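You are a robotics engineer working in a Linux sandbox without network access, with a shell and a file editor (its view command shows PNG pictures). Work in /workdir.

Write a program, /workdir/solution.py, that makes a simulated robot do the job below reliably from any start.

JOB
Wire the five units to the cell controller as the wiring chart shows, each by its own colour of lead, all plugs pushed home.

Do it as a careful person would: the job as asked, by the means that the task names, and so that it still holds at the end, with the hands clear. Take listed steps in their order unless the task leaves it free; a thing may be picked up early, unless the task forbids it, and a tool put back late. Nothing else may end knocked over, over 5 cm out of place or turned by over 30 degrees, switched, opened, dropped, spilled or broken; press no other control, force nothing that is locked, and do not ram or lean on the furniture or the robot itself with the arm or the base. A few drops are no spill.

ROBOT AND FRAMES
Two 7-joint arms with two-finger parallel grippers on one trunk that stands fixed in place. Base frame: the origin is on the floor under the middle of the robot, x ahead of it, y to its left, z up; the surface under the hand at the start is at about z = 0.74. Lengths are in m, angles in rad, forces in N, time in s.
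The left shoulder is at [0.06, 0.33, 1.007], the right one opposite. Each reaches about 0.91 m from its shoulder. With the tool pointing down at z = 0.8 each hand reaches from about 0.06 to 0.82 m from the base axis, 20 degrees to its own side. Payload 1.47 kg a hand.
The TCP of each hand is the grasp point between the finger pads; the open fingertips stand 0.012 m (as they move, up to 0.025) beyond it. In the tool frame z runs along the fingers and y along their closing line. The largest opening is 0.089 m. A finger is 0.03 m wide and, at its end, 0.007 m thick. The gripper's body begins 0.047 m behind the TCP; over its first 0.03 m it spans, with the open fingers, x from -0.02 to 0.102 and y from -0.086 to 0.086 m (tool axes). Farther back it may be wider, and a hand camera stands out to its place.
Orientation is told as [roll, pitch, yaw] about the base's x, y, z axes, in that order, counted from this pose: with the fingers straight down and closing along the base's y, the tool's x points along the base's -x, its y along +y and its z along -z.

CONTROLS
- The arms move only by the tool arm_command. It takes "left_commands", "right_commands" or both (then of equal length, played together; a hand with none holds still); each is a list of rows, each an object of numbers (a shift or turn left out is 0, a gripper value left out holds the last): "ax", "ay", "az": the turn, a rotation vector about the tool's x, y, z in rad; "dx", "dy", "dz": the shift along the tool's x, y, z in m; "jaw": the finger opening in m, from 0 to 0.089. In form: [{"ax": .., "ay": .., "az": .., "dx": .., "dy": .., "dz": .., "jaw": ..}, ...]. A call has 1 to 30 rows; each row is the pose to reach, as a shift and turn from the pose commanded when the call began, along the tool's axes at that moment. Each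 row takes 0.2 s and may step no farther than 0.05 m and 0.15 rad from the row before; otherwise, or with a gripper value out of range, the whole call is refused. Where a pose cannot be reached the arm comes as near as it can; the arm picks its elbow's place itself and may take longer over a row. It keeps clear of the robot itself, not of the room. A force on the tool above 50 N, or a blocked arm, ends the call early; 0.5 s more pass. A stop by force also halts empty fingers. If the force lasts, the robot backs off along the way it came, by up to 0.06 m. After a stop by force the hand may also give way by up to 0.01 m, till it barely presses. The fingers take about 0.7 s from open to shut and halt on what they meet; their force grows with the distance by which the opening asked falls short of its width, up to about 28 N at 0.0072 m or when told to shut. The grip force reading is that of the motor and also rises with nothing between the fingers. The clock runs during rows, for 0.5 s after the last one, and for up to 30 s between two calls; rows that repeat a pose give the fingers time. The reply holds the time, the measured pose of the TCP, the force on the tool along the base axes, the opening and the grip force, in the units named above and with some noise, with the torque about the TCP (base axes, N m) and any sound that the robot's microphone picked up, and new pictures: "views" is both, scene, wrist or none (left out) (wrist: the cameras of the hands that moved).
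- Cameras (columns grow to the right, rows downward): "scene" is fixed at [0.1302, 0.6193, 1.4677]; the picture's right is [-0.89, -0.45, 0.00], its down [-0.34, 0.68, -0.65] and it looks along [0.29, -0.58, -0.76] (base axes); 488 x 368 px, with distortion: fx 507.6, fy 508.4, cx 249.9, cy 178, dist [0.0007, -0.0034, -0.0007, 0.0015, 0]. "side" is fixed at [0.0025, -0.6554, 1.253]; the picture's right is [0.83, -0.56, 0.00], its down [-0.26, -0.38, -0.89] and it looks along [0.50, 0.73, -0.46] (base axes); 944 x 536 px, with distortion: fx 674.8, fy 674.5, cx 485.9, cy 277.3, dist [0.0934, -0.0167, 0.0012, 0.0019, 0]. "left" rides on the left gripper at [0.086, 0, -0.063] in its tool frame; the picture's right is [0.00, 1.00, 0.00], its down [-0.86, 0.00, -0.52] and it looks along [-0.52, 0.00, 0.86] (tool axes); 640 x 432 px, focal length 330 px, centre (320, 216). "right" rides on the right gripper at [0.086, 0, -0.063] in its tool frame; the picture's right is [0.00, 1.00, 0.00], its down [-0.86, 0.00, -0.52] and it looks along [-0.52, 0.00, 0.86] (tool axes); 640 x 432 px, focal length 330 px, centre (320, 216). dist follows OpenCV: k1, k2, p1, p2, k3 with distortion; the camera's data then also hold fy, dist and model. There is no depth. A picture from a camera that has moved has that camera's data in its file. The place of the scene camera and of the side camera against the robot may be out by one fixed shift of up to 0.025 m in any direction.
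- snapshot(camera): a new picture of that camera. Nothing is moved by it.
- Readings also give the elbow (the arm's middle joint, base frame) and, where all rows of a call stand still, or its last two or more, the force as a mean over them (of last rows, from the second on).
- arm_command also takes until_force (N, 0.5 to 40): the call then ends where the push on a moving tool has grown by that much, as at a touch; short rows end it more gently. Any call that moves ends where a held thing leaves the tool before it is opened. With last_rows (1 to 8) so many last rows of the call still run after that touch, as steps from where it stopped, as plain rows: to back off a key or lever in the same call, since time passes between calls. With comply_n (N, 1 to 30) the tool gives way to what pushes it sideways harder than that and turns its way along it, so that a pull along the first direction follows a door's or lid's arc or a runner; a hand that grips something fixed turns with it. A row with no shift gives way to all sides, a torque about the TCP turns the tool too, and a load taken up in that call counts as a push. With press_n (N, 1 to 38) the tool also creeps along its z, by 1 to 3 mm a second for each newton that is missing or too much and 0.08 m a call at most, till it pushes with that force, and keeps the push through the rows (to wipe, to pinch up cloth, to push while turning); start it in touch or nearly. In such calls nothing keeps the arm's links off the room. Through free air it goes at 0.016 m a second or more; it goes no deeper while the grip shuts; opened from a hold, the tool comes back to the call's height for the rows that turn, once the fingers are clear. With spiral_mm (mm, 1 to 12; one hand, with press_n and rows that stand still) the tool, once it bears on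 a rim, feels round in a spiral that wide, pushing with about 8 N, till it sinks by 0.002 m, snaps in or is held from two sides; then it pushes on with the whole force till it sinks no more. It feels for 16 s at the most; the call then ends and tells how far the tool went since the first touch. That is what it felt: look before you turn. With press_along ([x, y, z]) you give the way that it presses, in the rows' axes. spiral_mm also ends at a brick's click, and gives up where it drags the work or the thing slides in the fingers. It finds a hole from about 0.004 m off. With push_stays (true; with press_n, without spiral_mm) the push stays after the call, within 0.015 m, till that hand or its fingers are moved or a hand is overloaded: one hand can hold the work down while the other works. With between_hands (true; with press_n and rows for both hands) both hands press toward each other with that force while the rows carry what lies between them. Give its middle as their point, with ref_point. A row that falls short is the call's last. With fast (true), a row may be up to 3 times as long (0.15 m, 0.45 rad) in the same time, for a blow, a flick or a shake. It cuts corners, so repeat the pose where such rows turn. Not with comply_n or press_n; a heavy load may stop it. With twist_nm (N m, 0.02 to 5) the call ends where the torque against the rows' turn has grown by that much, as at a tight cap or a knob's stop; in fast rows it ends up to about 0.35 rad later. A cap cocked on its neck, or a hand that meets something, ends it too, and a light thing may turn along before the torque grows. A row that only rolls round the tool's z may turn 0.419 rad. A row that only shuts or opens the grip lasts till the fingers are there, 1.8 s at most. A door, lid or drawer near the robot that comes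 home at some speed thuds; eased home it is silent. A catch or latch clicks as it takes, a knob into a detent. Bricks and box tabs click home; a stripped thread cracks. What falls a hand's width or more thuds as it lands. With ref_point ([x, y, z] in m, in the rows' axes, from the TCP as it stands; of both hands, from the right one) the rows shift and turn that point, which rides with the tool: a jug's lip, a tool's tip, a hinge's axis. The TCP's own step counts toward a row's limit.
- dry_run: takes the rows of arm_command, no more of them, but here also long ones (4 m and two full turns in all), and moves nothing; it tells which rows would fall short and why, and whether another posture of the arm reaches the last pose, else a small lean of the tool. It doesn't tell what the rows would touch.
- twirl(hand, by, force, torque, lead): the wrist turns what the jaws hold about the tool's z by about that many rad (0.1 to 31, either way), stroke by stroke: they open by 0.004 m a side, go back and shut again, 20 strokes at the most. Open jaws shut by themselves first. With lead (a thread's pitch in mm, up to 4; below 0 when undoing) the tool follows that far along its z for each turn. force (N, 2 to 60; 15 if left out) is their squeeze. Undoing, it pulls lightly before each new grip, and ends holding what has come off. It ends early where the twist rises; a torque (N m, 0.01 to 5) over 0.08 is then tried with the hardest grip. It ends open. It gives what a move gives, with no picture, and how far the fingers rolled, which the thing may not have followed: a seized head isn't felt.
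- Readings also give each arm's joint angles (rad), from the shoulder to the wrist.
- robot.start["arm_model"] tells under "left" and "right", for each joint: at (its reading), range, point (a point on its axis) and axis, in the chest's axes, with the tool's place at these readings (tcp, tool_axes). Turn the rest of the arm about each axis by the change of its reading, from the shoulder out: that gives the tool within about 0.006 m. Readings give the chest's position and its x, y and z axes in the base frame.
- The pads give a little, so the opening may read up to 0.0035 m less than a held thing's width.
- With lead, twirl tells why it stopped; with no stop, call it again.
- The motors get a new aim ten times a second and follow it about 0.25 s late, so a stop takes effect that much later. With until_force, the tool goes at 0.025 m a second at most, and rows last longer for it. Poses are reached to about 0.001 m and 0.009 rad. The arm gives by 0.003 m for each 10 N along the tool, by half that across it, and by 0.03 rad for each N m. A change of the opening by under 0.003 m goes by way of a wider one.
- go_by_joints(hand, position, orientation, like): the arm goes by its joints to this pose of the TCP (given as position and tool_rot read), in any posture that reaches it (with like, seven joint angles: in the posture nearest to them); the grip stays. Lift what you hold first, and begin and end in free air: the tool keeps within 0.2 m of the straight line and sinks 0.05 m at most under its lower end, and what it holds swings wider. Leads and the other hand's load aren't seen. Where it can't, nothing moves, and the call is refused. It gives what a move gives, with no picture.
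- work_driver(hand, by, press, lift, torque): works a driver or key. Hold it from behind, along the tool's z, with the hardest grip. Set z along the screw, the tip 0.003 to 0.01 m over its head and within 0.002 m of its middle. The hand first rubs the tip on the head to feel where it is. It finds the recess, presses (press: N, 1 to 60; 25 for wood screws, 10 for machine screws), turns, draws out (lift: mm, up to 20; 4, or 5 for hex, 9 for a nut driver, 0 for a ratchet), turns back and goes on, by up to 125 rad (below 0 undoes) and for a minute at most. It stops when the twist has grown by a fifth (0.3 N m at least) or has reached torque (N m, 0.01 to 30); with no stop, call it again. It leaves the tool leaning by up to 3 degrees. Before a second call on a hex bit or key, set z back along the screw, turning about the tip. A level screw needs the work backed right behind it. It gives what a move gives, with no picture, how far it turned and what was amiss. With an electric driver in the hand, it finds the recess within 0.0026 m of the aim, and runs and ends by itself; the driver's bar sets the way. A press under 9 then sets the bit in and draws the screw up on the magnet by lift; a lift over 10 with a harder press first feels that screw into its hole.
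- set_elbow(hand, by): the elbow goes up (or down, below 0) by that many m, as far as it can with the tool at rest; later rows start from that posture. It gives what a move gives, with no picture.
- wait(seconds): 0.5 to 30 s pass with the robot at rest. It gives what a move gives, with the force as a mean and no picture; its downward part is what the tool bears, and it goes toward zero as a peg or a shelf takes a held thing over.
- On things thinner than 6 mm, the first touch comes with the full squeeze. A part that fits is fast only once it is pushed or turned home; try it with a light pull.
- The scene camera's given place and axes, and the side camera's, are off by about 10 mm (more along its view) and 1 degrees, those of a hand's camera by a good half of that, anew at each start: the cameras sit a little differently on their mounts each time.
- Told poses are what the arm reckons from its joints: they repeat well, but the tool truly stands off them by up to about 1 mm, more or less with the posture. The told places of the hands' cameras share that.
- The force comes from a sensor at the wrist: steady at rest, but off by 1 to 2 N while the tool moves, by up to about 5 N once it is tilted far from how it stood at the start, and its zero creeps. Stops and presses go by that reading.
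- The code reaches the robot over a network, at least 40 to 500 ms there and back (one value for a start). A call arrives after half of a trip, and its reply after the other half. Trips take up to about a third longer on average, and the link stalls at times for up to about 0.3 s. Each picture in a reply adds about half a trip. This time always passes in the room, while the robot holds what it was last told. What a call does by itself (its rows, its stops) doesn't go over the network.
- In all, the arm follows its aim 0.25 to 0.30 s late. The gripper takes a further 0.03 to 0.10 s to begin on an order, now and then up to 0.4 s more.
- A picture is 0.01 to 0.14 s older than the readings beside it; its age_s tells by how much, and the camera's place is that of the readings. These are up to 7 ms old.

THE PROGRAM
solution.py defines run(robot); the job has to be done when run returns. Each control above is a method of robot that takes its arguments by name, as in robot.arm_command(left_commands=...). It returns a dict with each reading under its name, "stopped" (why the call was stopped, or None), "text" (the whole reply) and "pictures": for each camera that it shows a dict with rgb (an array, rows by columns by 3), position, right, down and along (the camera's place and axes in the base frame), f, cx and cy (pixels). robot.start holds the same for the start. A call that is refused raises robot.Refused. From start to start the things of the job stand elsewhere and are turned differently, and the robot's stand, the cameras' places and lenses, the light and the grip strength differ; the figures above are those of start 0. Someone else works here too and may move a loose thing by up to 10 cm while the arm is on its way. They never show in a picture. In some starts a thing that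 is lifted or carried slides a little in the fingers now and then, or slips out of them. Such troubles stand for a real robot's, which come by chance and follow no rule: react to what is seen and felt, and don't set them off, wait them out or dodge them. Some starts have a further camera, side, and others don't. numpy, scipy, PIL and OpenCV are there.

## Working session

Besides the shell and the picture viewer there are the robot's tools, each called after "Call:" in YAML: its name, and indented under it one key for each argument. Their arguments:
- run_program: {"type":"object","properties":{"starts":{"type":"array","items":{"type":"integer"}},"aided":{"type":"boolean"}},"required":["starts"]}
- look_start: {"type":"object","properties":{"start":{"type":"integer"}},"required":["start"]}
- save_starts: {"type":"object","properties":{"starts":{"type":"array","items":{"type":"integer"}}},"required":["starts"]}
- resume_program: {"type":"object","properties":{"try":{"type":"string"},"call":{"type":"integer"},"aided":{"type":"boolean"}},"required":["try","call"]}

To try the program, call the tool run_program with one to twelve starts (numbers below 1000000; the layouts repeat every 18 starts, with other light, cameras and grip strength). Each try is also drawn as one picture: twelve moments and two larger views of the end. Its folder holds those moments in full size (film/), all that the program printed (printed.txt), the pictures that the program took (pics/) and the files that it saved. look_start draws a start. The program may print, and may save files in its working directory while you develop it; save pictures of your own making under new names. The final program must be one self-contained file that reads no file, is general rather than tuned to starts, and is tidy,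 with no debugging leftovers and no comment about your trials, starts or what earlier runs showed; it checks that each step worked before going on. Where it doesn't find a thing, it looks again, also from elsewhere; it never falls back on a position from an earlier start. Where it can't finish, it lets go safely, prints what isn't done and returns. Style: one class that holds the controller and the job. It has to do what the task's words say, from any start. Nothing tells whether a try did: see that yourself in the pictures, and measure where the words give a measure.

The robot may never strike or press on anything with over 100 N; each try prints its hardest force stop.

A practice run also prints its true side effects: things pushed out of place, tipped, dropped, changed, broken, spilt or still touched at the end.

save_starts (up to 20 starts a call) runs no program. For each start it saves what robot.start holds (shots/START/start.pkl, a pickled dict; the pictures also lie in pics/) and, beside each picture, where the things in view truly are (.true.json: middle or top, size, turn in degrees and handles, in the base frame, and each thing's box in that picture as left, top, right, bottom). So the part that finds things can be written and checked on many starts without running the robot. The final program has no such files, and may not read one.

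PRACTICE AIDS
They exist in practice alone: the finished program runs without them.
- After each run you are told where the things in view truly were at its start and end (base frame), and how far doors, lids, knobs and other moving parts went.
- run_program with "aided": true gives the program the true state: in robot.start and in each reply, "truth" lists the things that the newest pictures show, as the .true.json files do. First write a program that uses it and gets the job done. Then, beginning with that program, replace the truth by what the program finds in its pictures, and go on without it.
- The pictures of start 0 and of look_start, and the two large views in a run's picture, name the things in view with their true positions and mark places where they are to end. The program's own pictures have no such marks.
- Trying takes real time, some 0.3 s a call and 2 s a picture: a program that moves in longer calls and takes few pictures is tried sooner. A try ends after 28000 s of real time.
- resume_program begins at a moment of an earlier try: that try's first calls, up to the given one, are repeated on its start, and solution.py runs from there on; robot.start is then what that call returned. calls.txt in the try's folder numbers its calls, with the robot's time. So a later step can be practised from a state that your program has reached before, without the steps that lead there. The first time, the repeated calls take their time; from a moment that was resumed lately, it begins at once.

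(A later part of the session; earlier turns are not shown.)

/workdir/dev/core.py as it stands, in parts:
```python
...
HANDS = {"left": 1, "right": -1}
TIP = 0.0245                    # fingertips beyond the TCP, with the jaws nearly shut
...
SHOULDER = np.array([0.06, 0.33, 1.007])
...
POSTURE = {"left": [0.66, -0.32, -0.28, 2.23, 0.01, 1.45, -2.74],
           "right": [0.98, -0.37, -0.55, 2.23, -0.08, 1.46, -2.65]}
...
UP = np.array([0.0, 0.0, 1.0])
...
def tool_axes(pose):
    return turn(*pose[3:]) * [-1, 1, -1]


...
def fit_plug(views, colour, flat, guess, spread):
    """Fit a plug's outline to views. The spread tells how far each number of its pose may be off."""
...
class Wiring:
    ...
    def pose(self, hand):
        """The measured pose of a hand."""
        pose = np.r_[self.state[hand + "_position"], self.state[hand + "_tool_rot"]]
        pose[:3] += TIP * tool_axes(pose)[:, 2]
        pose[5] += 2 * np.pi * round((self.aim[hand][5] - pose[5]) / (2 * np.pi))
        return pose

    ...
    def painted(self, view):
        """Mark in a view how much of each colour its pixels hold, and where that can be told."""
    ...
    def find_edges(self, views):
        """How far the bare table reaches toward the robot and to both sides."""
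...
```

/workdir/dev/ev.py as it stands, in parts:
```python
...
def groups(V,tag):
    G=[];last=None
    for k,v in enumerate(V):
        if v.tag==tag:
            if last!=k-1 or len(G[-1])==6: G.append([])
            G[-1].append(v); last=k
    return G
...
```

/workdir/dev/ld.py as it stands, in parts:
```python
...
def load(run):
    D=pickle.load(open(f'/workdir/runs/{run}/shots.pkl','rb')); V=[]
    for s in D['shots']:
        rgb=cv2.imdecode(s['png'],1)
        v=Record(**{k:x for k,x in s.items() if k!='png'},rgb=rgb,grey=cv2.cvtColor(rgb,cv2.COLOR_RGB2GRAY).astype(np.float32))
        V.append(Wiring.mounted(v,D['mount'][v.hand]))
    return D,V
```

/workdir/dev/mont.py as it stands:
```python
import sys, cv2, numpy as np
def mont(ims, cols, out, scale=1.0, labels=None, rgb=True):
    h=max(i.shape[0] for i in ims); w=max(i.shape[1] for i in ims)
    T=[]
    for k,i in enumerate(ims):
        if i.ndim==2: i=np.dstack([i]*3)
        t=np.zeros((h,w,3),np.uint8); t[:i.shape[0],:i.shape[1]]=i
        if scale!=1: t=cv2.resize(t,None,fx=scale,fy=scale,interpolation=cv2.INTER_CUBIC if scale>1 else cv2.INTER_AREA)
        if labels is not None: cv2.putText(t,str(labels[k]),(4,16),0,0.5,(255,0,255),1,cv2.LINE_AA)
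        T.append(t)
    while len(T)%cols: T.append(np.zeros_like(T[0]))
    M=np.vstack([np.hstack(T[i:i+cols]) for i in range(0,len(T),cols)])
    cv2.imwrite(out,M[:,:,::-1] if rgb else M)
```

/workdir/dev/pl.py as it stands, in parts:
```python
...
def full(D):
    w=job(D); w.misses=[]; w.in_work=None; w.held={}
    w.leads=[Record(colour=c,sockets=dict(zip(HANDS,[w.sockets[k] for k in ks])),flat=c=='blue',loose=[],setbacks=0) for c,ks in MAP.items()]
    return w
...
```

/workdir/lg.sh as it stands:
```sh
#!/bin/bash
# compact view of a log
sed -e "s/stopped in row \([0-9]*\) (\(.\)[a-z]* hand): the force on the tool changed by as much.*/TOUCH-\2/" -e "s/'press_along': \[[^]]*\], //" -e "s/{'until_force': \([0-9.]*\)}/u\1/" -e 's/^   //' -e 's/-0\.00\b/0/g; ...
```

```bash
cd /workdir && ./lg.sh runs/014_start10/log.txt 200 | awk '/== t628/{f=1} f{print; n++} n>34{exit}' | tail -24; echo; ./lg.sh runs/014_start4/log.txt 200 | awk '/== t475/{f=1} f{print; n++} n>36{exit}' | tail -22
```

```text
#356 t648.3 r(.4880 -.4825 .7830|0 0 -1.56)F[-.5,-.7,-.5] w0.0217 j7 -2.32   
#357 t650.3 r(.4883 -.4826 .7590|0 0 -1.57)F[.1,-1.1,-.1] w0.0217 j7 -2.37 u6  
#358 t651.5 r(.4884 -.4825 .7591|0 0 -1.57)F[.1,-1.0,-.1] w0.0217 j7 -2.37   
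#359 t653.2 r(.4887 -.4834 .7453|0 0 -1.57)F[.0,-1.2,-.1] w0.0217 j7 -2.40 u3.5  
#360 t654.6 r(.4888 -.4834 .7456|0 -.01 -1.57)F[.1,-1.0,.4] w0.0152 j7 -2.40   
  TAKE right True .0152 [-.004,.0,-.0027]
#361 t658.0 l(.4857 -.0685 .8098|0 0 1.60)F[-.1,.1,-.2] w0.0149 j7 -.58 r(.4883 -.4746 .8100|0 0 -1.57)F[-.1,-1.4,-.2] w0.0152 j7 -2.23 u4  
#362 t664.6 l(.4845 -.0457 .8247|.01 0 .01)F[.5,.5,.2] w0.0152 j7 -2.08 r(.4846 -.3360 .8245|0 0 -.12)F[.0,-1.3,-.4] w0.0152 j7 -3.05 u4  
#363 t665.8 l(.4843 -.0457 .8245|.01 0 .01)F[-.1,.4,-.2] w0.0152 j7 -2.08 r(.4837 -.3323 .8246|-.01 -.01 -.07)F[.0,-1.1,-.3] w0.0152 j7 -3.06 u4  
#364 t666.8 l(.4844 -.0458 .8245|.01 0 .01)F[.5,.2,-.1] w0.0152 j7 -2.08 r(.4837 -.3322 .8245|-.01 -.01 -.07)F[.2,-.9,-.1] w0.0152 j7 -3.06 u4  
  BLOCKED ['left','right'] 4
  PUTBACK
#365 t673.4 l(.4856 -.0682 .8096|0 0 1.60)F[.2,.5,-.3] w0.0152 j7 -.59 r(.4887 -.4754 .8097|0 0 -1.57)F[-.1,-1.2,-.3] w0.0152 j7 -2.07 u4  
#366 t676.4 l(.4856 -.0685 .7555|0 0 1.60)F[.5,.6,.1] w0.0152 j7 -.56 u4  
#367 t678.1 l(.4858 -.0689 .7447|0 0 1.60)F[.2,.3,.9] w0.0152 j7 -.55 u2.5 TOUCH-l
#368 t679.2 l(.4858 -.0690 .7447|-.01 0 1.60)F[.4,.7,-.2] w0.0152 j7 -.55 u2.5  
#369 t680.6 l(.4860 -.0690 .7447|-.01 0 1.60)F[.3,.2,.1] w0.0220 j7 -.55   
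#370 t682.0 l(.4852 -.0680 .8248|-.01 0 1.60)F[.2,.7,.1] w0.0220 j7 -.59   
#371 t683.2 l(.4750 -.0676 .8796|-.01 0 1.60)F[-.1,.8,-.1] w0.0220 j7 -.61   
#372 t686.2 r(.4891 -.4752 .7564|0 0 -1.57)F[.0,-1.3,-.3] w0.0149 j7 -2.23 u4  
#373 t687.9 r(.4887 -.4749 .7462|0 0 -1.57)F[.2,-1.4,.3] w0.0149 j7 -2.29 u2.5 TOUCH-r
#374 t689.3 r(.4887 -.4749 .7462|0 0 -1.57)F[.5,-1.6,.6] w0.0149 j7 -2.29 u2.5 TOUCH-r
#375 t690.7 r(.4887 -.4749 .7461|0 0 -1.57)F[.1,-1.3,.0] w0.0220 j7 -2.29   
#376 t691.9 r(.4887 -.4749 .8244|0 0 -1.56)F[.3,-1.0,.1] w0.0220 j7 -2.10   

  TAKE right True .0147 [-.004,.0,-.003]
#264 t503.9 l(.3172 .3210 .8100|.01 0 1.86)F[-.1,.1,.0] w0.0152 j7 -.80 r(.4335 -.0654 .8103|0 0 -1.26)F[-.1,.0,-.6] w0.0147 j7 -1.41 u4  
#265 t521.3 l(.4568 -.0674 .8231|0 0 .29)F[-.1,.1,.0] w0.0152 j7 -2.31 r(.4769 -.3307 .8223|.01 0 -.20)F[.2,.8,-.5] w0.0152 j7 -2.98 u4  
#266 t523.7 l(.4711 -.1045 .8244|0 0 .14)F[.1,.1,.1] w0.0152 j7 -2.42 r(.4794 -.3458 .8231|0 0 -.14)F[.0,.2,-.6] w0.0152 j7 -3.06 u4  
#267 t525.3 l(.4776 -.1233 .8246|0 0 .08)F[.0,.1,.2] w0.0152 j7 -2.47 r(.4797 -.3468 .8239|0 0 -.14)F[.0,.1,-.6] w0.0152 j7 -3.06 u4  
#268 t526.5 l(.4813 -.1321 .8245|0 0 .04)F[-.2,.1,.1] w0.0152 j7 -2.50 r(.4799 -.3476 .8238|0 0 -.13)F[.0,.3,-.4] w0.0152 j7 -3.08 u4  
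#269 t527.7 l(.4830 -.1369 .8246|0 0 .02)F[-.1,.4,-.2] w0.0152 j7 -2.51 r(.4800 -.3544 .8243|-.01 -.01 -.11)F[-.1,.5,-.6] w0.0152 j7 -3.06 u4  
#270 t528.8 l(.4848 -.1388 .8253|.01 0 .01)F[-.1,.6,-.1] w0.0152 j7 -2.52 r(.4804 -.3561 .8243|-.03 0 -.10)F[-.1,.5,-.7] w0.0152 j7 -3.06 u4  
  BLOCKED ['left','right'] 4
  PUTBACK
#271 t546.2 l(.3405 .2486 .8137|0 0 1.56)F[-.3,.3,.0] w0.0152 j7 -.86 r(.4426 -.1107 .8132|0 0 -1.09)F[-.1,.2,-.8] w0.0152 j7 -1.59 u4  
#272 t550.1 l(.3164 .3208 .8107|0 0 1.86)F[.1,-.1,-.2] w0.0152 j7 -.74 r(.4343 -.0640 .8111|0 0 -1.27)F[-.1,-.1,-.8] w0.0152 j7 -1.34 u4  
#273 t553.0 l(.3162 .3209 .7563|0 0 1.86)F[.0,.2,.2] w0.0152 j7 -.73 u4  
#274 t554.5 l(.3164 .3213 .7450|0 0 1.86)F[.0,.0,.1] w0.0152 j7 -.74 u2.5  
#275 t555.9 l(.3163 .3212 .7451|0 0 1.86)F[-.1,.1,.2] w0.0221 j7 -.74   
#276 t557.3 l(.3161 .3210 .8254|0 0 1.86)F[-.4,.0,.2] w0.0221 j7 -.75   
#277 t558.5 l(.3066 .3211 .8805|0 0 1.86)F[-.2,.1,.3] w0.0221 j7 -.76   
#278 t561.5 r(.4351 -.0647 .7569|0 0 -1.27)F[-.2,.2,-.8] w0.0147 j7 -1.46 u4  
#279 t563.0 r(.4350 -.0641 .7453|0 0 -1.27)F[-.2,.3,-.3] w0.0147 j7 -1.49 u2.5  
#280 t564.5 r(.4349 -.0641 .7454|0 0 -1.27)F[-.2,.5,-.5] w0.0221 j7 -1.49   
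#281 t565.7 r(.4348 -.0644 .8259|0 0 -1.27)F[-.3,.2,-.7] w0.0221 j7 -1.36   
#282 t566.9 r(.4241 -.0647 .8810|0 0 -1.27)F[-.5,.2,-.5] w0.0221 j7 -1.25   
```

View /workdir/runs/014_start4/film.png

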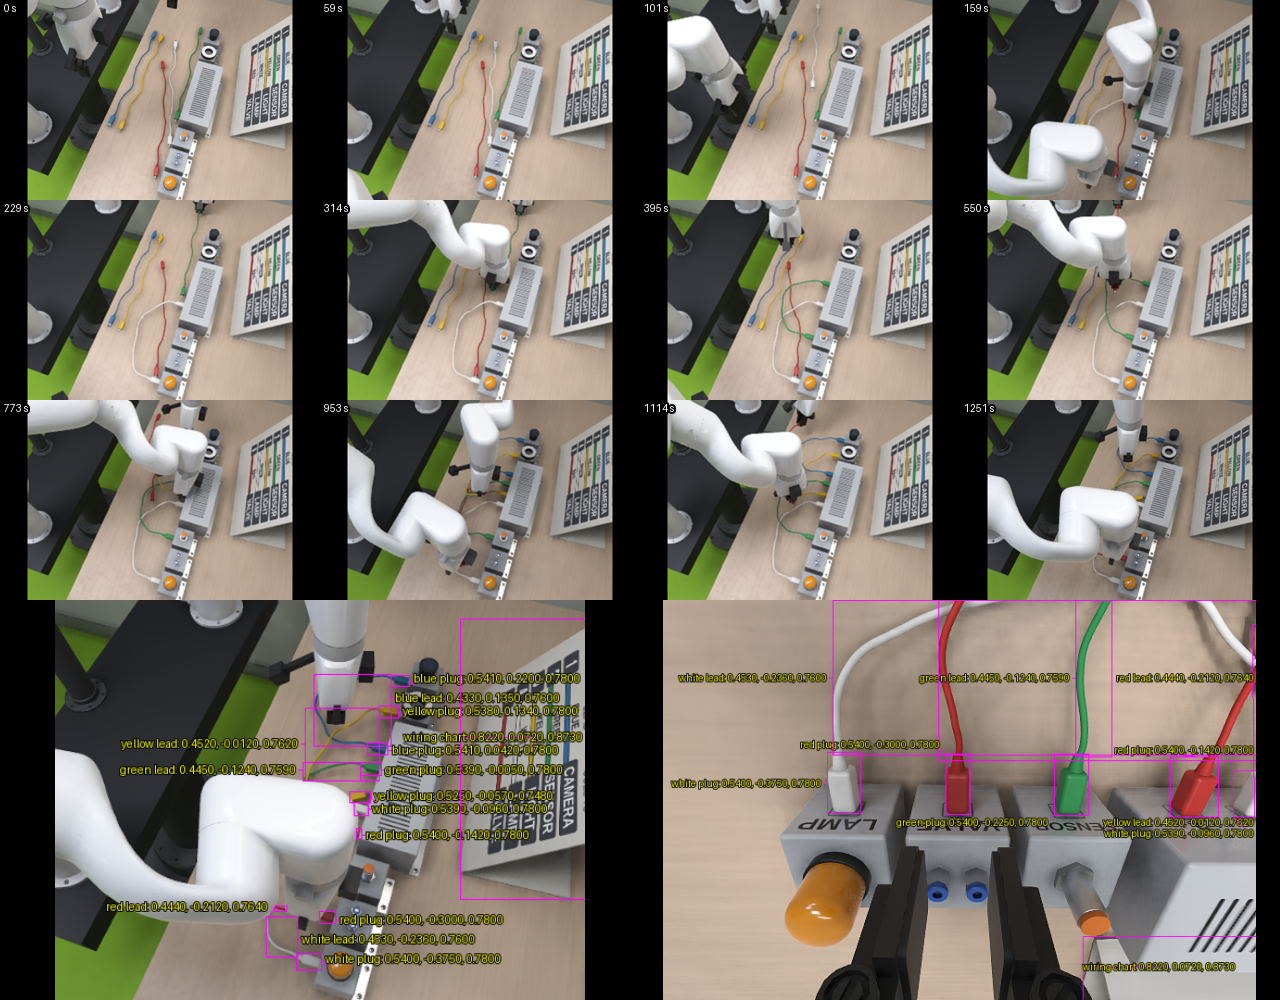

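```bash
cd /workdir && ./lg.sh runs/014_start4/log.txt 170 | awk '/== t809/{f=1} f{print}' | grep -A8 'TAKE.*True' | grep ' l(.* r(' | cut -c1-150 | head -50; head -c 1500 runs/014_start4/calls.txt
```

```text
#423 t835.3 l(.3151 .3101 .8104|0 0 1.56)F[-.2,.3,-.2] w0.0147 j7 -1.12 r(.4296 -.0706 .8102|0 0 -1.12)F[-.2,.4,-.5] w0.0152 j7 -1.51 u4  
#424 t852.3 l(.4582 -.0693 .8228|0 0 .25)F[.0,.4,-.2] w0.0152 j7 -2.29 r(.4771 -.3318 .8218|.01 0 -.18)F[-.7,.7,-.5] w0.0147 j7 -3.01 u4  
#425 t854.6 l(.4713 -.1056 .8234|0 0 .12)F[.2,.5,-.4] w0.0152 j7 -2.41 r(.4806 -.3491 .8231|-.01 0 -.12)F[-.5,1.1,-.4] w0.0147 j7 -3.06 u4  
#426 t856.2 l(.4785 -.1231 .8247|0 0 .06)F[.0,.4,-.3] w0.0152 j7 -2.45 r(.4809 -.3507 .8232|-.01 0 -.12)F[-.4,1.1,-.1] w0.0147 j7 -3.06 u4  
#427 t857.4 l(.4809 -.1319 .8241|0 0 .03)F[-.2,.5,-.2] w0.0152 j7 -2.48 r(.4808 -.3530 .8232|-.02 0 -.10)F[-.6,.9,-.2] w0.0147 j7 -3.06 u4  
#428 t858.5 l(.4840 -.1371 .8248|0 0 .02)F[-.2,.5,-.2] w0.0152 j7 -2.49 r(.4812 -.3549 .8242|-.03 -.01 -.10)F[-.7,.9,-.2] w0.0147 j7 -3.05 u4  
#429 t859.5 l(.4847 -.1386 .8258|0 0 .01)F[-.2,.5,-.1] w0.0152 j7 -2.49 r(.4815 -.3559 .8241|-.03 -.01 -.10)F[-.7,1.1,-.3] w0.0147 j7 -3.06 u4  
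#465 t935.0 l(.3176 .3050 .8125|0 .27 1.37)F[.3,.3,.1] w0.0152 j7 -1.47 r(.4303 -.0643 .8105|0 0 -1.12)F[-.5,.6,-.4] w0.0147 j7 -1.51 u4  
#466 t952.7 l(.4639 -.0857 .8226|0 .03 .17)F[.2,.3,-.2] w0.0152 j7 -1.79 r(.4777 -.3421 .8237|0 0 -.14)F[-.8,1.2,-.5] w0.0152 j7 -3.05 u4  
#467 t954.3 l(.4711 -.1042 .8225|0 .02 .12)F[.2,.2,.2] w0.0152 j7 -1.84 r(.4784 -.3446 .8234|0 0 -.13)F[-.5,1.1,-.3] w0.0152 j7 -3.07 u4  
#468 t955.9 l(.4780 -.1232 .8243|0 .01 .05)F[.0,.2,-.3] w0.0152 j7 -1.89 r(.4787 -.3457 .8243|0 0 -.13)F[-.5,.9,-.3] w0.0152 j7 -3.07 u4  
#469 t957.1 l(.4814 -.1317 .8245|0 0 .03)F[-.2,.6,-.3] w0.0152 j7 -1.91 r(.4779 -.3471 .8242|-.01 -.01 -.12)F[-.7,.9,-.2] w0.0152 j7 -3.07 u4  
#470 t958.1 l(.4831 -.1361 .8243|0 0 .02)F[.1,.4,-.1] w0.0152 j7 -1.93 r(.4785 -.3482 .8255|-.01 -.01 -.12)F[-.6,.9,-.2] w0.0152 j7 -3.07 u4  
#471 t959.1 l(.4846 -.1388 .8251|0 0 .01)F[-.1,.5,-.3] w0.0147 j7 -1.94 r(.4784 -.3482 .8254|-.01 -.01 -.12)F[-.7,.7,-.2] w0.0147 j7 -3.07 u4  
#508 t1035.1 l(.3215 .3144 .8131|0 .31 1.26)F[.6,.1,-.2] w0.0147 j7 -1.57 r(.4282 -.0498 .8105|0 0 -1.06)F[-.1,.6,-.6] w0.0152 j7 -1.56 u4  
#509 t1039.7 l(.3496 .2347 .8143|0 .26 1.05)F[.2,.4,.0] w0.0147 j7 -1.54 r(.4397 -.1071 .8140|0 0 -.88)F[1.6,2.6,-1.0] w0.0152 j7 -1.83 u4 TOUCH-r
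#510 t1042.1 l(.3545 .2223 .8152|-.01 .25 1.01)F[.3,.5,.1] w0.0147 j7 -1.54 r(.4412 -.1143 .8142|0 0 -.86)F[2.8,3.5,-1.5] w0.0152 j7 -2.07 u4 TOUCH-r
#511 t1043.7 l(.3580 .2121 .8151|0 .24 .98)F[.3,.3,-.1] w0.0147 j7 -1.55 r(.4425 -.1184 .8148|0 0 -.84)F[2.7,4.1,-1.6] w0.0152 j7 -2.10 u4 TOUCH-r
#512 t1045.3 l(.3609 .2029 .8153|0 .24 .96)F[.2,.3,.0] w0.0147 j7 -1.55 r(.4435 -.1226 .8143|.01 .01 -.82)F[3.9,5.2,-2.3] w0.0152 j7 -2.12 u4 TOUCH-r
#513 t1046.8 l(.3634 .1964 .8153|0 .23 .94)F[.4,.4,.1] w0.0147 j7 -1.55 r(.4462 -.1254 .8152|.01 0 -.81)F[2.9,4.6,-2.0] w0.0152 j7 -2.12 u4 TOUCH-r
#548 t1107.0 l(.3275 .3251 .8136|0 .30 1.30)F[.5,.0,-.1] w0.0152 j7 -1.48 r(.4250 -.0510 .8102|0 0 -1.13)F[.6,.4,-.4] w0.0152 j7 -1.25 u4  
#549 t1111.9 l(.3572 .2379 .8151|0 .25 1.05)F[.2,.3,.0] w0.0147 j7 -1.46 r(.4374 -.1121 .8124|.01 0 -.92)F[2.1,2.5,-.5] w0.0152 j7 -1.65 u4 TOUCH-r
#550 t1113.8 l(.3620 .2225 .8151|0 .24 1.00)F[.6,.4,-.1] w0.0147 j7 -1.46 r(.4407 -.1203 .8137|.01 0 -.87)F[3.1,3.7,-1.4] w0.0152 j7 -1.72 u4 TOUCH-r
#551 t1115.3 l(.3645 .2146 .8153|0 .23 .97)F[.3,.1,.1] w0.0147 j7 -1.47 r(.4419 -.1234 .8139|.01 0 -.85)F[3.6,4.5,-1.5] w0.0152 j7 -1.76 u4 TOUCH-r
#552 t1117.9 l(.3668 .2084 .8156|0 .23 .95)F[.5,.5,.2] w0.0147 j7 -1.47 r(.4443 -.1273 .8143|.02 0 -.84)F[3.1,4.0,-1.3] w0.0152 j7 -1.35 u4 TOUCH-r
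#553 t1119.5 l(.3690 .1987 .8158|0 .21 .93)F[.4,.3,.3] w0.0147 j7 -1.46 r(.4469 -.1312 .8151|.03 .01 -.82)F[3.9,5.7,-1.6] w0.0152 j7 -1.38 u4 TOUCH-r
#587 t1179.9 l(.3330 .3347 .8125|-.01 .30 1.36)F[.6,.2,-.3] w0.0152 j7 -1.38 r(.4196 -.0497 .8090|.01 0 -1.26)F[.3,.6,-.1] w0.0152 j7 -1.46 u4  
#588 t1185.6 l(.3667 .2297 .8149|-.01 .23 1.06)F[.7,.5,-.1] w0.0147 j7 -1.34 r(.4347 -.1220 .8134|.01 0 -.98)F[1.7,2.4,-.4] w0.0152 j7 -1.78 u4 TOUCH-
#589 t1189.3 l(.3831 .1765 .8172|-.01 .19 .91)F[.3,.2,.3] w0.0147 j7 -1.35 r(.4410 -.1573 .8149|.01 0 -.84)F[.4,3.5,-.2] w0.0152 j7 -1.98 u4 TOUCH-r
#590 t1191.2 l(.3880 .1609 .8166|-.01 .18 .86)F[.2,.2,-.1] w0.0147 j7 -1.36 r(.4427 -.1661 .8154|0 0 -.79)F[-.5,.6,.2] w0.0152 j7 -2.04 u4 TOUCH-r
#591 t1204.8 l(.4824 -.1419 .8243|0 .01 -.01)F[.2,.2,-.4] w0.0152 j7 -1.86 r(.4851 -.3818 .8255|0 -.01 0)F[-.4,.9,.0] w0.0152 j7 -2.85 u4  
1 1.4 s go_by_joints
2 2.8 s go_by_joints
3 4.9 s arm_command
4 5.2 s snapshot
5 5.6 s snapshot
6 7.6 s arm_command
7 7.9 s snapshot
8 8.4 s snapshot
9 16.8 s arm_command
10 17.1 s snapshot
11 17.6 s snapshot
12 20.4 s arm_command
13 20.6 s snapshot
14 21.1 s snapshot
15 23.1 s arm_command
16 23.4 s snapshot
17 23.8 s snapshot
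18 25.6 s arm_command
19 25.9 s snapshot
20 26.3 s snapshot
21 43.1 s arm_command
22 43.4 s snapshot
23 43.8 s snapshot
24 46.0 s arm_command
25 46.3 s snapshot
26 46.7 s snapshot
27 48.9 s arm_command
28 49.2 s snapshot
29 49.6 s snapshot
30 59.4 s arm_command
31 63.0 s arm_command
32 64.4 s arm_command
33 64.7 s snapshot
34 66.2 s arm_command
35 68.2 s arm_command
36 69.8 s arm_command
37 71.2 s arm_command
38 73.0 s arm_command
39 83.0 s arm_command
40 84.2 s arm_command
41 86.0 s arm_command
42 87.0 s arm_command
43 88.4 s arm_command
44 89.6 s arm_command
45 90.8 s arm_command
46 95.1 s arm_command
47 95.4 s snapshot
48 95.8 s snapshot
49 98.0 s arm_command
50 98.3 s snapshot
51 98.7 s snapshot
52 100.9 s arm_command
53 101.2 s snapshot
54 101.7 s snapshot
55 110.9 s arm_command
56 112.3 s arm_command
57 112.6 s snapshot
58 113.2 s snapshot
59 114.7 s arm_command
60 116.7 s arm_command
61 117.9 s arm_command
62 119.6 s arm_command
63 121.0 s arm_command
64 122.2 s arm_command
65 124.2 s arm_command
66 125.4 s arm_command
67 127.0 s arm_command
68 128.5 s arm_command
69 131.9 s arm_command
70 149.1 s arm_command
71 155.7 s arm_command
72 158.8 s arm
```

```bash
cd /workdir && for d in runs/014_*; do echo $d; grep -v '^   #' -B1 $d/log.txt | grep -B1 -m100 '^  TRUTH b' | grep '^   #' | sed -e 's/.* t\([0-9]*\)\..*l(.*j7 \([-0-9.]*\) r(.*j7 \([-0-9.]*\).*/\2,\3/' | tr '\n' ' '; echo; done; python3 - <<'E'
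import pickle
s=pickle.load(open('/workdir/shots/0/start.pkl','rb'))
m=s['arm_model']
for h in ('left','right'):
    print(h, type(m[h]))
    print(m[h])
E
```

```text
runs/014_start0
-2.29,-2.21 -2.61,-2.36 -2.60,-2.32 -2.64,-2.52 -2.63,-2.53 -2.68,-1.78 -1.96,-1.71 -1.85,-1.85 -1.78,-1.76    #327 t666.7 r(0.4111 0.1425 0.7767|0.00 0.00 0.00)F[-0.4, 0.6, -0.2] w0.0152 j7 -2.46       #339 t689.4 l(0.4100 0.3189 0.7775|0.00 -0.00 -0.00)F[0.3, -0.4, 0.6] w0.0152 j7 -2.38    -1.94,-1.85 
runs/014_start10
-2.37,-2.42 -2.38,-2.46 -2.56,-2.74 -2.37,-2.74 -2.40,-2.77 -2.40,-2.72 -2.41,-2.85 -2.42,-2.04 -2.43,-2.29 -2.44,-2.28 -2.63,-2.30 -2.63,-2.20 -2.84,-2.29 -2.17,-2.30 -2.17,-2.31    #479 t886.6 r(0.5119 0.0915 0.7761|-0.00 0.00 0.00)F[-0.2, -0.5, -0.4] w0.0152 j7 -2.58       #491 t908.3 l(0.5134 0.2695 0.7767|0.00 0.00 -0.00)F[0.1, 0.7, 0.6] w0.0149 j7 -2.35    -1.97,-2.30 
runs/014_start12
-2.19,-2.30 -2.17,-2.43 -2.15,-2.62 -2.42,-2.66 -2.43,-1.88 -2.49,-1.81 -1.80,-1.90 -1.84,-1.82 -1.85,-1.98 -1.85,-1.91 -1.78,-2.00 -1.71,-1.77    #405 t820.5 r(0.4123 0.0931 0.7768|0.00 0.00 -0.00)F[-0.3, 0.9, -0.3] w0.0152 j7 -2.58       #416 t841.4 l(0.4099 0.2711 0.7770|0.00 0.00 0.00)F[0.2, 0.2, -0.6] w0.0152 j7 -2.51    -1.85,-1.99 
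runs/014_start14
-2.19,-2.29 -2.22,-2.25    #81 t153.6 r(0.2245 -0.1884 0.9297|0.00 -0.10 -0.00)F[0.6, -0.2, -0.3] w0.0888 j7 0.18       #129 t253.7 r(0.2239 -0.1883 0.9297|-0.00 -0.10 -0.00)F[0.8, -0.6, -0.2] w0.0888 j7 0.16       #156 t308.6 r(0.2241 -0.1883 0.9301|0.00 -0.10 -0.00)F[0.7, -0.4, -0.1] w0.0888 j7 0.18       #183 t356.9 r(0.2239 -0.1885 0.9299|0.00 -0.10 0.01)F[0.1, -0.4, 0.8] w0.0888 j7 0.16       #230 t462.2 r(0.2238 -0.1875 0.9305|0.00 -0.10 0.00)F[0.3, -0.3, 0.0] w0.0888 j7 0.16       #279 t561.8 r(0.2239 -0.1884 0.9295|0.00 -0.10 0.00)F[0.1, -0.9, 0.5] w0.0888 j7 0.16       #306 t619.9 r(0.2239 -0.1887 0.9296|-0.00 -0.09 0.00)F[-0.2, -0.9, 0.8] w0.0888 j7 0.17       #327 t664.9 r(0.4108 0.0916 0.7772|0.00 0.00 -0.00)F[-0.1, -0.8, 0.6] w0.0152 j7 0.39       #338 t693.0 l(0.4105 0.2699 0.7771|0.00 0.00 0.01)F[0.4, -0.5, -0.5] w0.0147 j7 -2.96       #354 t718.4 r(0.2246 -0.1876 0.9301|0.00 -0.10 -0.00)F[0.1, -0.6, 1.1] w0.0888 j7 0.16       #401 t808.0 r(0.2237 -0.1884 0.9294|0.00 -0.09 -0.00)F[0.2, -0.4, 0.7] w0.0888 j7 0.17    
runs/014_start4
-2.30,-2.47 -2.35,-2.48 -2.52,-2.29 -2.63,-2.23 -2.67,-2.34 -2.83,-2.41 -2.04,-2.31 -2.00,-2.25 -1.92,-2.41    #309 t622.2 r(0.5129 0.0427 0.7770|-0.00 -0.01 0.00)F[-0.2, 0.3, -0.6] w0.0152 j7 -2.66       #321 t644.5 l(0.5134 0.2203 0.7777|-0.00 0.01 0.00)F[0.1, 0.2, 0.0] w0.0147 j7 -2.34    -1.98,-2.43 -1.93,-2.43 -2.09,-2.42 -2.00,-2.43 -1.96,-2.43 -1.91,-2.83 -1.84,-2.11 
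runs/014_start7
-2.14,-2.42 -2.12,-2.49 -2.35,-2.30 -2.67,-2.23 -1.77,-2.16 -1.76,-2.40 -2.69,-2.65 -2.40,-2.64    #303 t603.4 r(0.4122 0.0419 0.7773|0.00 0.00 0.00)F[-0.2, 0.6, -0.1] w0.0153 j7 -2.11       #314 t630.1 l(0.4123 0.2200 0.7767|0.00 0.00 -0.00)F[-0.5, 0.4, -0.5] w0.0150 j7 -2.85    -2.44,-2.67 
left <class 'dict'>
{'at': [0.63652, -0.40474, -0.26372, 2.0663, -0.1014, 1.47027, -2.73685], 'range': [[-3.05433, 3.05433], [-2.02458, 2.05949], [-3.05433, 3.05433], [-0.05236, 3.15905], [-3.05433, 3.05433], [-1.65806, 3.10669], [-3.05433, 3.05433]], 'point': [[0.06, 0.33, 0.0], [0.06, 0.33, 0.0], [-0.0328, 0.3986, 0.2693], [0.0128, 0.3819, 0.2893], [0.3365, 0.2523, 0.3308], [0.3365, 0.2523, 0.3308], [0.4062, 0.2223, 0.2337]], 'axis': [[0.0, 0.0, -1.0], [0.5944, 0.8042, 0.0], [0.3167, -0.234, -0.9192], [0.3811, 0.9188, -0.1027], [-0.9147, 0.3908, 0.1026], [0.3927, 0.9197, -0.002], [0.0028, 0.001, 1.0]], 'slides': [False, False, False, False, False, False, False], 'tcp': [0.4057, 0.2222, 0.0839], 'tool_axes': [[-1.0, -0.0011, 0.0028], [-0.0011, 1.0, -0.001], [-0.0028, -0.001, -1.0]]}
right <class 'dict'>
{'at': [1.04301, -0.38624, -0.36704, 2.03296, -0.13631, 1.47253, -2.42723], 'range': [[-3.05433, 3.05433], [-2.02458, 2.05949], [-3.05433, 3.05433], [-0.05236, 3.15905], [-3.05433, 3.05433], [-1.65806, 3.10669], [-3.05433, 3.05433]], 'point': [[0.06, -0.33, 0.0], [0.06, -0.33, 0.0], [0.0044, -0.4254, 0.2714], [0.0436, -0.3956, 0.2899], [0.3137, -0.1753, 0.3326], [0.3137, -0.1753, 0.3326], [0.3711, -0.1256, 0.2356]], 'axis': [[0.0, 0.0, 1.0], [-0.8639, 0.5036, 0.0], [-0.1897, -0.3255, 0.9263], [-0.639, 0.7573, 0.1352], [0.7518, 0.652, -0.0984], [-0.6552, 0.7555, 0.0], [-0.0002, -0.0001, -1.0]], 'slides': [False, False, False, False, False, False, False], 'tcp': [0.371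, -0.1256, 0.0858], 'tool_axes': [[-1.0, 0.0, 0.0002], [0.0, 1.0, -0.0001], [-0.0002, -0.0001, -1.0]]}
```

```bash
cd /workdir/dev && cat > kin.py <<'E'
import pickle, numpy as np
from scipy.spatial.transform import Rotation as R
from scipy.optimize import least_squares
from core import *
S=pickle.load(open('/workdir/shots/0/start.pkl','rb')); M=S['arm_model']
def fk(h,q):
    m=M[h]; T=np.eye(4); el=None
    for k,(a,p,ax) in enumerate(zip(m['at'],m['point'],m['axis'])):
        r=R.from_rotvec(np.array(ax)/np.linalg.norm(ax)*(q[k]-a)).as_matrix(); A=np.eye(4); A[:3,:3]=r; A[:3,3]=p-r@p
        if k==3: el=T[:3,:3]@p+T[:3,3]
        T=T@A
    ax=T[:3,:3]@np.array(m['tool_axes']).T
    tcp=T[:3,:3]@m['tcp']+T[:3,3]+[0,0,1.007]
    return tcp+TIP*ax[:,2],ax,el+[0,0,1.007]
def swivel(h,q):
    tip,ax,el=fk(h,q); sh=SHOULDER*[1,HANDS[h],1]
    m=M[h]; T=np.eye(4)
    for k in range(4):
        r=R.from_rotvec(np.array(m['axis'][k])*(q[k]-m['at'][k])).as_matrix(); A=np.eye(4); A[:3,:3]=r; A[:3,3]=m['point'][k]-r@m['point'][k]; T=T@A
    w=T[:3,:3]@m['point'][4]+T[:3,3]+[0,0,1.007]
    u=(w-sh)/np.linalg.norm(w-sh); side=np.cross(UP,u); side/=np.linalg.norm(side); up=np.cross(u,side)
    return np.arctan2(HANDS[h]*(el-sh)@side,(el-sh)@up)
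def ik(h,pose,sw,q0):
    def f(q):
        t,a,e=fk(h,q)
        return np.r_[(t-pose[:3])*5,R.from_matrix(a@tool_axes(pose).T).as_rotvec(),swivel(h,q)-sw,1e-4*(q-q0)]
    r=least_squares(f,q0); return r.x,r.cost
if __name__=='__main__':
    np.set_printoptions(precision=2,suppress=True,linewidth=150)
    for h in HANDS: print(h,'start swivel',swivel(h,M[h]['at']),'posture',swivel(h,POSTURE[h]))
    for h,p in [('right',[0.485,-0.38,0.825,0,0,0]),('right',[0.53,-0.375,0.777,0,0,0]),('right',[0.385,-0.38,0.825,0,0,0]),('right',[0.485,-0.2,0.825,0,0,0]),('left',[0.385,0.38,0.825,0,0,0]),('left',[0.53,0.32,0.777,0,0,0])]:
        print(h,p); 
        for sgn in (1,-1):
          q=np.array(POSTURE[h])
          for sw in np.arange(0,1.3,0.3)*sgn:
            q,c=ik(h,np.array(p),sw,q); print('   sw %.1f'%sw,q,'%.0e'%c, fk(h,q)[2])
E
python3 kin.py
```

```text
left start swivel 0.15725266699171012 posture 0.1117757550090624
right start swivel 0.20435214905674054 posture 0.244799707181258
right [0.485, -0.38, 0.825, 0, 0, 0]
   sw 0.0 [-0.12  0.04  0.    2.36 -0.    0.74 -3.26] 1e-08 [ 0.12 -0.34  1.3 ]
   sw 0.3 [-1.53  0.29  1.43  2.35 -0.41  0.8  -2.95] 2e-08 [ 0.12 -0.42  1.29]
   sw 0.6 [-1.58  0.58  1.52  2.32 -0.74  0.95 -2.71] 1e-09 [ 0.11 -0.49  1.25]
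   sw 0.9 [-1.57  0.87  1.6   2.28 -0.99  1.15 -2.55] 1e-09 [ 0.11 -0.55  1.2 ]
   sw 1.2 [-1.55  1.15  1.67  2.26 -1.18  1.38 -2.44] 9e-10 [ 0.12 -0.59  1.13]
   sw -0.0 [-0.12  0.04  0.    2.36 -0.    0.74 -3.26] 1e-08 [ 0.12 -0.34  1.3 ]
   sw -0.3 [ 1.3   0.29 -1.43  2.35  0.41  0.8  -3.57] 2e-08 [ 0.13 -0.26  1.29]
   sw -0.6 [ 1.34  0.58 -1.52  2.31  0.74  0.95 -3.8 ] 1e-09 [ 0.15 -0.18  1.25]
   sw -0.9 [ 1.34  0.87 -1.59  2.28  0.99  1.15 -3.97] 1e-09 [ 0.16 -0.13  1.2 ]
   sw -1.2 [ 1.31  1.15 -1.67  2.26  1.18  1.38 -4.07] 9e-10 [ 0.18 -0.09  1.13]
right [0.53, -0.375, 0.777, 0, 0, 0]
   sw 0.0 [-0.1   0.27  0.    2.23 -0.    0.64 -3.24] 1e-08 [ 0.19 -0.34  1.28]
   sw 0.3 [-0.93  0.4   0.84  2.21 -0.47  0.71 -2.9 ] 9e-09 [ 0.18 -0.42  1.26]
   sw 0.6 [-1.22  0.65  1.18  2.17 -0.82  0.87 -2.67] 2e-09 [ 0.17 -0.5   1.23]
   sw 0.9 [-1.32  0.92  1.36  2.14 -1.08  1.09 -2.52] 1e-09 [ 0.17 -0.55  1.18]
   sw 1.2 [-1.36  1.19  1.5   2.12 -1.28  1.32 -2.43] 1e-09 [ 0.17 -0.59  1.11]
   sw -0.0 [-0.1   0.27  0.    2.23 -0.    0.64 -3.24] 1e-08 [ 0.19 -0.34  1.28]
   sw -0.3 [ 0.74  0.4  -0.84  2.21  0.47  0.71 -3.57] 9e-09 [ 0.2  -0.26  1.26]
   sw -0.6 [ 1.03  0.65 -1.18  2.17  0.82  0.87 -3.81] 2e-09 [ 0.2  -0.19  1.23]
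   sw -0.9 [ 1.13  0.92 -1.36  2.14  1.08  1.09 -3.95] 1e-09 [ 0.21 -0.13  1.18]
   sw -1.2 [ 1.17  1.19 -1.5   2.12  1.28  1.32 -4.04] 1e-09 [ 0.21 -0.1   1.11]
right [0.385, -0.38, 0.825, 0, 0, 0]
   sw 0.0 [-0.15 -0.28 -0.    2.7  -0.    0.72 -3.29] 1e-08 [ 0.03 -0.33  1.3 ]
   sw 0.3 [ 0.63 -0.39 -0.81  2.69 -0.41  0.77 -2.98] 8e-09 [ 0.02 -0.41  1.29]
   sw 0.6 [ 0.97 -0.63 -1.15  2.66 -0.74  0.92 -2.73] 2e-09 [ 0.01 -0.48  1.26]
   sw 0.9 [ 1.13 -0.9  -1.26  2.62 -0.97  1.13 -2.56] 1e-09 [ 0.01 -0.55  1.2 ]
   sw 1.2 [ 1.24 -1.18 -1.3   2.6  -1.14  1.37 -2.44] 1e-09 [ 0.02 -0.6   1.13]
   sw -0.0 [-0.15 -0.28 -0.    2.7  -0.    0.72 -3.29] 1e-08 [ 0.03 -0.33  1.3 ]
   sw -0.3 [-0.94 -0.39  0.81  2.69  0.41  0.77 -3.61] 8e-09 [ 0.04 -0.24  1.29]
   sw -0.6 [-1.28 -0.63  1.15  2.66  0.74  0.92 -3.85] 2e-09 [ 0.06 -0.17  1.26]
   sw -0.9 [-1.44 -0.9   1.26  2.62  0.97  1.13 -4.03] 1e-09 [ 0.08 -0.11  1.2 ]
   sw -1.2 [-1.54 -1.18  1.3   2.6   1.14  1.37 -4.15] 1e-09 [ 0.1  -0.06  1.13]
right [0.485, -0.2, 0.825, 0, 0, 0]
   sw 0.0 [ 0.3   0.09  0.    2.3  -0.    0.75 -2.84] 8e-09 [ 0.14 -0.31  1.29]
   sw 0.3 [-0.96  0.31  1.28  2.29 -0.41  0.81 -2.54] 2e-08 [ 0.16 -0.38  1.28]
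   sw 0.6 [-1.08  0.59  1.45  2.26 -0.74  0.95 -2.31] 2e-09 [ 0.19 -0.45  1.25]
   sw 0.9 [-1.1   0.87  1.55  2.22 -0.99  1.16 -2.15] 1e-09 [ 0.21 -0.51  1.2 ]
   sw 1.2 [-1.08  1.15  1.65  2.2  -1.18  1.38 -2.04] 9e-10 [ 0.23 -0.54  1.13]
   sw -0.0 [ 0.3   0.09  0.    2.3  -0.    0.75 -2.84] 8e-09 [ 0.14 -0.31  1.29]
   sw -0.3 [ 1.55  0.31 -1.28  2.29  0.41  0.81 -3.15] 2e-08 [ 0.11 -0.23  1.28]
   sw -0.6 [ 1.67  0.59 -1.45  2.25  0.74  0.95 -3.38] 2e-09 [ 0.1  -0.16  1.25]
   sw -0.9 [ 1.69  0.87 -1.55  2.22  0.99  1.16 -3.54] 1e-09 [ 0.09 -0.1   1.2 ]
   sw -1.2 [ 1.67  1.15 -1.65  2.2   1.18  1.38 -3.65] 9e-10 [ 0.08 -0.06  1.13]
left [0.385, 0.38, 0.825, 0, 0, 0]
   sw 0.0 [-0.15 -0.28 -0.    2.7  -0.    0.72 -3.29] 9e-09 [0.03 0.33 1.3 ]
   sw 0.3 [ 0.63 -0.39 -0.81  2.69 -0.41  0.77 -2.98] 8e-09 [0.02 0.41 1.29]
   sw 0.6 [ 0.97 -0.63 -1.15  2.66 -0.74  0.92 -2.73] 2e-09 [0.01 0.48 1.26]
   sw 0.9 [ 1.13 -0.9  -1.26  2.62 -0.97  1.13 -2.56] 1e-09 [0.01 0.55 1.2 ]
   sw 1.2 [ 1.24 -1.18 -1.3   2.6  -1.14  1.37 -2.44] 1e-09 [0.02 0.6  1.13]
   sw -0.0 [-0.15 -0.28 -0.    2.7  -0.    0.72 -3.29] 9e-09 [0.03 0.33 1.3 ]
   sw -0.3 [-0.94 -0.39  0.81  2.69  0.41  0.77 -3.61] 8e-09 [0.04 0.24 1.29]
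   sw -0.6 [-1.27 -0.63  1.15  2.66  0.74  0.92 -3.85] 2e-09 [0.06 0.17 1.26]
   sw -0.9 [-1.44 -0.9   1.26  2.62  0.97  1.13 -4.03] 1e-09 [0.08 0.11 1.2 ]
   sw -1.2 [-1.54 -1.18  1.3   2.6   1.14  1.37 -4.15] 1e-09 [0.1  0.06 1.13]
left [0.53, 0.32, 0.777, 0, 0, 0]
   sw 0.0 [ 0.02  0.26  0.    2.24 -0.    0.64 -3.12] 8e-09 [0.19 0.33 1.28]
   sw 0.3 [-0.82  0.4   0.85  2.22 -0.47  0.71 -2.78] 9e-09 [0.19 0.41 1.26]
   sw 0.6 [-1.11  0.65  1.18  2.18 -0.82  0.87 -2.55] 2e-09 [0.19 0.48 1.23]
   sw 0.9 [-1.21  0.92  1.37  2.15 -1.08  1.09 -2.4 ] 1e-09 [0.19 0.54 1.18]
   sw 1.2 [-1.25  1.19  1.5   2.13 -1.28  1.32 -2.32] 1e-09 [0.2  0.57 1.11]
   sw -0.0 [ 0.02  0.26  0.    2.24 -0.    0.64 -3.12] 8e-09 [0.19 0.33 1.28]
   sw -0.3 [ 0.86  0.4  -0.85  2.22  0.47  0.71 -3.46] 9e-09 [0.19 0.24 1.26]
   sw -0.6 [ 1.15  0.65 -1.18  2.18  0.82  0.87 -3.69] 2e-09 [0.18 0.17 1.23]
   sw -0.9 [ 1.26  0.92 -1.37  2.15  1.08  1.09 -3.84] 1e-09 [0.18 0.12 1.18]
   sw -1.2 [ 1.3   1.19 -1.5   2.13  1.28  1.32 -3.92] 1e-09 [0.18 0.08 1.11]
```

```bash
cd /workdir/dev && cat ld.py && cat pl.py
```

```text
import pickle, sys, numpy as np, cv2
sys.path.insert(0,'/workdir/dev')
from core import *
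from mont import mont
def load(run):
    D=pickle.load(open(f'/workdir/runs/{run}/shots.pkl','rb')); V=[]
    for s in D['shots']:
        rgb=cv2.imdecode(s['png'],1)
        v=Record(**{k:x for k,x in s.items() if k!='png'},rgb=rgb,grey=cv2.cvtColor(rgb,cv2.COLOR_RGB2GRAY).astype(np.float32))
        V.append(Wiring.mounted(v,D['mount'][v.hand]))
    return D,V
from ev import *
MAP={'blue':(0,2),'green':(3,7),'yellow':(1,4),'white':(5,9),'red':(6,8)}
def full(D):
    w=job(D); w.misses=[]; w.in_work=None; w.held={}
    w.leads=[Record(colour=c,sockets=dict(zip(HANDS,[w.sockets[k] for k in ks])),flat=c=='blue',loose=[],setbacks=0) for c,ks in MAP.items()]
    return w
def fmt(s,at): return '(%.0f,%.0f)'%((s.face-at[0])*1000,(at[1]-s.middle)*1000)
def say(w,st):
    if not st: return 'none'
    a=st.args
    return ' '.join([st.func.__name__,a[0].colour]+['%s %s r%.0f l%.2f c%.2f %s'%(h,'end' if g.jaw>0.03 else 'side',np.degrees(g.pose[3]),g.lean,g.cost,fmt(w,g.plug.at)) for h,g in a[1].items()]+(['to %s y%.2f c%.2f'%(fmt(w,a[2].at),a[2].angles[2],a[2].cost)] if len(a)>2 else []))
def draw(w):
    COL={'red':(255,0,0),'yellow':(255,220,0),'green':(0,200,0),'blue':(0,100,255),'white':(255,255,255)}
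    a=np.zeros((160,680,3))
    for l in w.leads:
        c=np.rint((l.trace[:,:2]-w.grid(0)[0,0,:2])/CELL).astype(int); a[c[:,0],c[:,1]]+=np.array(COL[l.colour])*0.8
    return np.clip(a,0,255).astype(np.uint8)[::-1,::-1][:,50:630]
def at_look(r,k,filled=None):
    D,V=load(r); w=full(D); G=groups(V,'look'); w.find_edges([w.painted(v) for v in G[0]])
    if filled:
        for s,f in zip(w.sockets,filled): s.filled=f=='1'
    w.views_from=lambda *a:G[k]; w.look(); return w,G[k]
if __name__=='__main__':
  ims=[]
  for a in sys.argv[1:]:
    r,k,f=(a.split(':')+['0',''])[:3] if ':' in a else (a,0,'')
    t=time.time(); w,G=at_look(r,int(k),f if len(f)==10 else None); t1=time.time(); st=w.next_step(); ims.append(draw(w))
    print(a,'%.1f %.1f'%(t1-t,time.time()-t1),[a[0]+b[0] for a,b in sorted(w.crossings)],say(w,st))
  mont(ims,3,'/workdir/tmp/a.png',1.0,labels=sys.argv[1:])
```

```bash
cd /workdir/dev && cat ev.py | head -30; cat > seat.py <<'E'
from pl import *
def truths(G,c):
    L=[]
    for v in G:
        for t in v.truth or []:
            if t['name']==c+' plug' and all(np.linalg.norm(np.subtract(q['centre'],t['centre']))>0.008 for q in L): L.append(t)
    return L
if __name__=='__main__':
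  for r in sys.argv[1:]:
    D,V=load(r); w=full(D); GS=groups(V,'look'); w.find_edges([w.painted(v) for v in GS[0]])
    for k in range(len(GS))[-3:]:
        G=[w.painted(v) for v in GS[k]]; out=[]
        for l in w.leads:
            T=truths(G,l.colour)
            for s in l.sockets.values():
                t=[t for t in T if np.linalg.norm(t['centre']-(s.at-[0.015,0,0]))<0.01]
                p=fit_plug(G,l.colour,l.flat,np.r_[s.at-[0.0155,0,0],0,0,0],[0.004,0.001,0.001,0,0.05,0.05])
                tt='%.1f'%((w.face-t[0]['centre'][0])*1000) if t else '--'
                out.append('%s %s>%s'%(l.colour[0],tt,'%.1f/%.2f/%d'%((w.face-p.at[0])*1000,p.match,p.views) if p else None))
        print(r,k,'  '.join(out))
E
python3 seat.py 014_start4 014_start0 014_start10 014_start14
```

```text
import sys,time; sys.path.insert(0,'/workdir/dev')
from ld import *
def job(D):
    w=Wiring.__new__(Wiring); P=np.array([a for a,f in D['sockets']])
    w.sockets=[Record(at=a,flat=f,filled=False,is_port=(abs(P[:,1]-a[1])<0.06).sum()>1) for a,f in D['sockets']]
    w.face,w.middle=np.median(P[:,0]),P[[0,-1],1].mean(); w.edge,w.ends=-np.inf,(-np.inf,np.inf); return w
def groups(V,tag):
    G=[];last=None
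    for k,v in enumerate(V):
        if v.tag==tag:
            if last!=k-1 or len(G[-1])==6: G.append([])
            G[-1].append(v); last=k
    return G
def truth(views):
    T=[]
    for v in views:
        for t in v.truth or []:
            if 'plug' in t['name']:
                p=Record(colour=t['name'].split()[0],at=np.array(t['centre']),heading=np.radians(t['yaw']+90),tilt=t['tilt'])
                if all(q.colour!=p.colour or np.linalg.norm(p.at-q.at)>0.01 for q in T): T.append(p)
    return T
def err(p,T):
    t=min([t for t in T if t.colour==p.colour],key=lambda t:np.linalg.norm(t.at-p.at),default=None)
    if t is None: return 'no truth',None
    e=turn(0,0,t.heading).T@(p.at-t.at)*1000
    return '%s m%.2f v%d (%.1f %.1f %.1f h%.0f p%.0f/%d)'%(p.colour[0],p.match,p.views,*e,np.degrees((p.heading-t.heading+np.pi)%(2*np.pi)-np.pi),np.degrees(p.pitch),t.tilt-90),t
if __name__=='__main__':
  for r in sys.argv[1:]:
    D,V=load(r); w=job(D)
    for G in groups(V,'look'):
014_start4 13 b 14.1>13.5/0.89/2  b 14.1>14.7/0.91/5  g 16.1>15.3/0.91/5  g 15.1>15.5/0.91/4  y 16.1>15.5/0.91/3  y 16.1>15.6/0.92/3  w 16.1>14.7/0.84/2  w 15.1>None  r -->17.3/0.00/5  r -->16.0/0.00/3
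014_start4 14 b 14.1>13.8/0.91/2  b 14.1>14.6/0.91/5  g 16.1>15.3/0.91/5  g 15.1>15.5/0.92/4  y 16.1>15.7/0.91/3  y 18.1>17.9/0.92/3  w 16.1>14.6/0.84/2  w 15.1>None  r -->17.1/0.00/5  r -->16.3/0.00/3
014_start4 15 b 14.1>13.6/0.90/2  b 14.1>14.5/0.91/5  g 16.1>15.1/0.91/5  g 15.1>15.4/0.92/4  y 16.1>15.7/0.91/3  y 20.1>19.9/0.90/4  w 16.1>14.4/0.84/2  w 15.1>None  r -->17.8/0.00/5  r -->16.1/0.00/3
014_start0 7 b -->13.2/0.00/2  b -->17.8/0.00/5  g 15.7>14.9/0.90/5  g 14.7>14.1/0.91/4  y 15.7>15.7/0.91/3  y 15.7>15.0/0.92/3  w 15.7>14.1/0.84/2  w 14.7>None  r 15.7>14.7/0.90/5  r 15.7>13.5/0.92/3
014_start0 8 b -->12.9/0.00/2  b -->17.9/0.00/5  g 15.7>15.0/0.91/5  g 14.7>14.0/0.92/4  y 15.7>15.9/0.91/3  y 15.7>15.1/0.91/3  w 15.7>14.6/0.87/2  w 14.7>None  r 15.7>15.0/0.89/5  r 15.7>14.1/0.90/3
014_start0 9 b 13.7>15.3/0.88/2  b 13.7>14.1/0.89/5  g 15.7>14.9/0.90/5  g 14.7>13.8/0.91/4  y 15.7>15.5/0.91/3  y 15.7>15.0/0.91/3  w 15.7>14.3/0.85/2  w 14.7>None  r 15.7>14.7/0.90/5  r 15.7>13.5/0.92/3
014_start10 13 b -->11.6/0.00/2  b -->15.1/0.00/5  g 14.8>15.0/0.90/5  g 15.8>15.8/0.91/4  y 15.8>15.7/0.92/3  y 15.8>15.6/0.91/3  w -->None  w -->None  r -->16.8/0.00/5  r -->17.4/0.00/3
014_start10 14 b -->11.6/0.00/2  b -->15.0/0.00/5  g 14.8>15.2/0.90/5  g 15.8>15.7/0.91/4  y 15.8>16.0/0.91/3  y 15.8>15.9/0.92/3  w -->None  w -->None  r -->17.0/0.00/5  r -->17.9/0.00/3
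014_start10 15 b 13.8>13.3/0.89/2  b 13.8>14.2/0.89/5  g 14.8>15.1/0.90/5  g 15.8>15.8/0.91/4  y 15.8>15.6/0.92/3  y 15.8>15.7/0.92/3  w -->None  w -->None  r -->16.7/0.00/5  r -->17.4/0.00/3
014_start14 8 b -->15.1/0.00/2  b -->16.2/0.00/5  g 14.3>14.5/0.90/5  g 15.3>14.2/0.91/4  y -->15.7/0.00/3  y -->15.9/0.00/3  w 15.3>14.9/0.89/2  w 14.3>None  r 15.3>14.6/0.89/5  r 14.3>14.2/0.88/3
014_start14 9 b 13.3>15.1/0.90/2  b 13.3>14.1/0.89/5  g 14.3>14.8/0.90/5  g 15.3>14.6/0.90/4  y -->15.8/0.00/3  y -->15.9/0.00/3  w 15.3>15.3/0.89/2  w 14.3>None  r 15.3>14.9/0.89/5  r 14.3>14.6/0.87/3
014_start14 10 b 13.3>15.3/0.90/2  b 13.3>14.2/0.89/5  g 14.3>14.8/0.90/5  g 15.3>14.5/0.91/4  y 15.3>17.0/0.91/3  y 15.3>15.0/0.92/3  w 15.3>15.0/0.85/2  w 14.3>None  r 15.3>15.3/0.88/5  r 14.3>14.5/0.87/3
```

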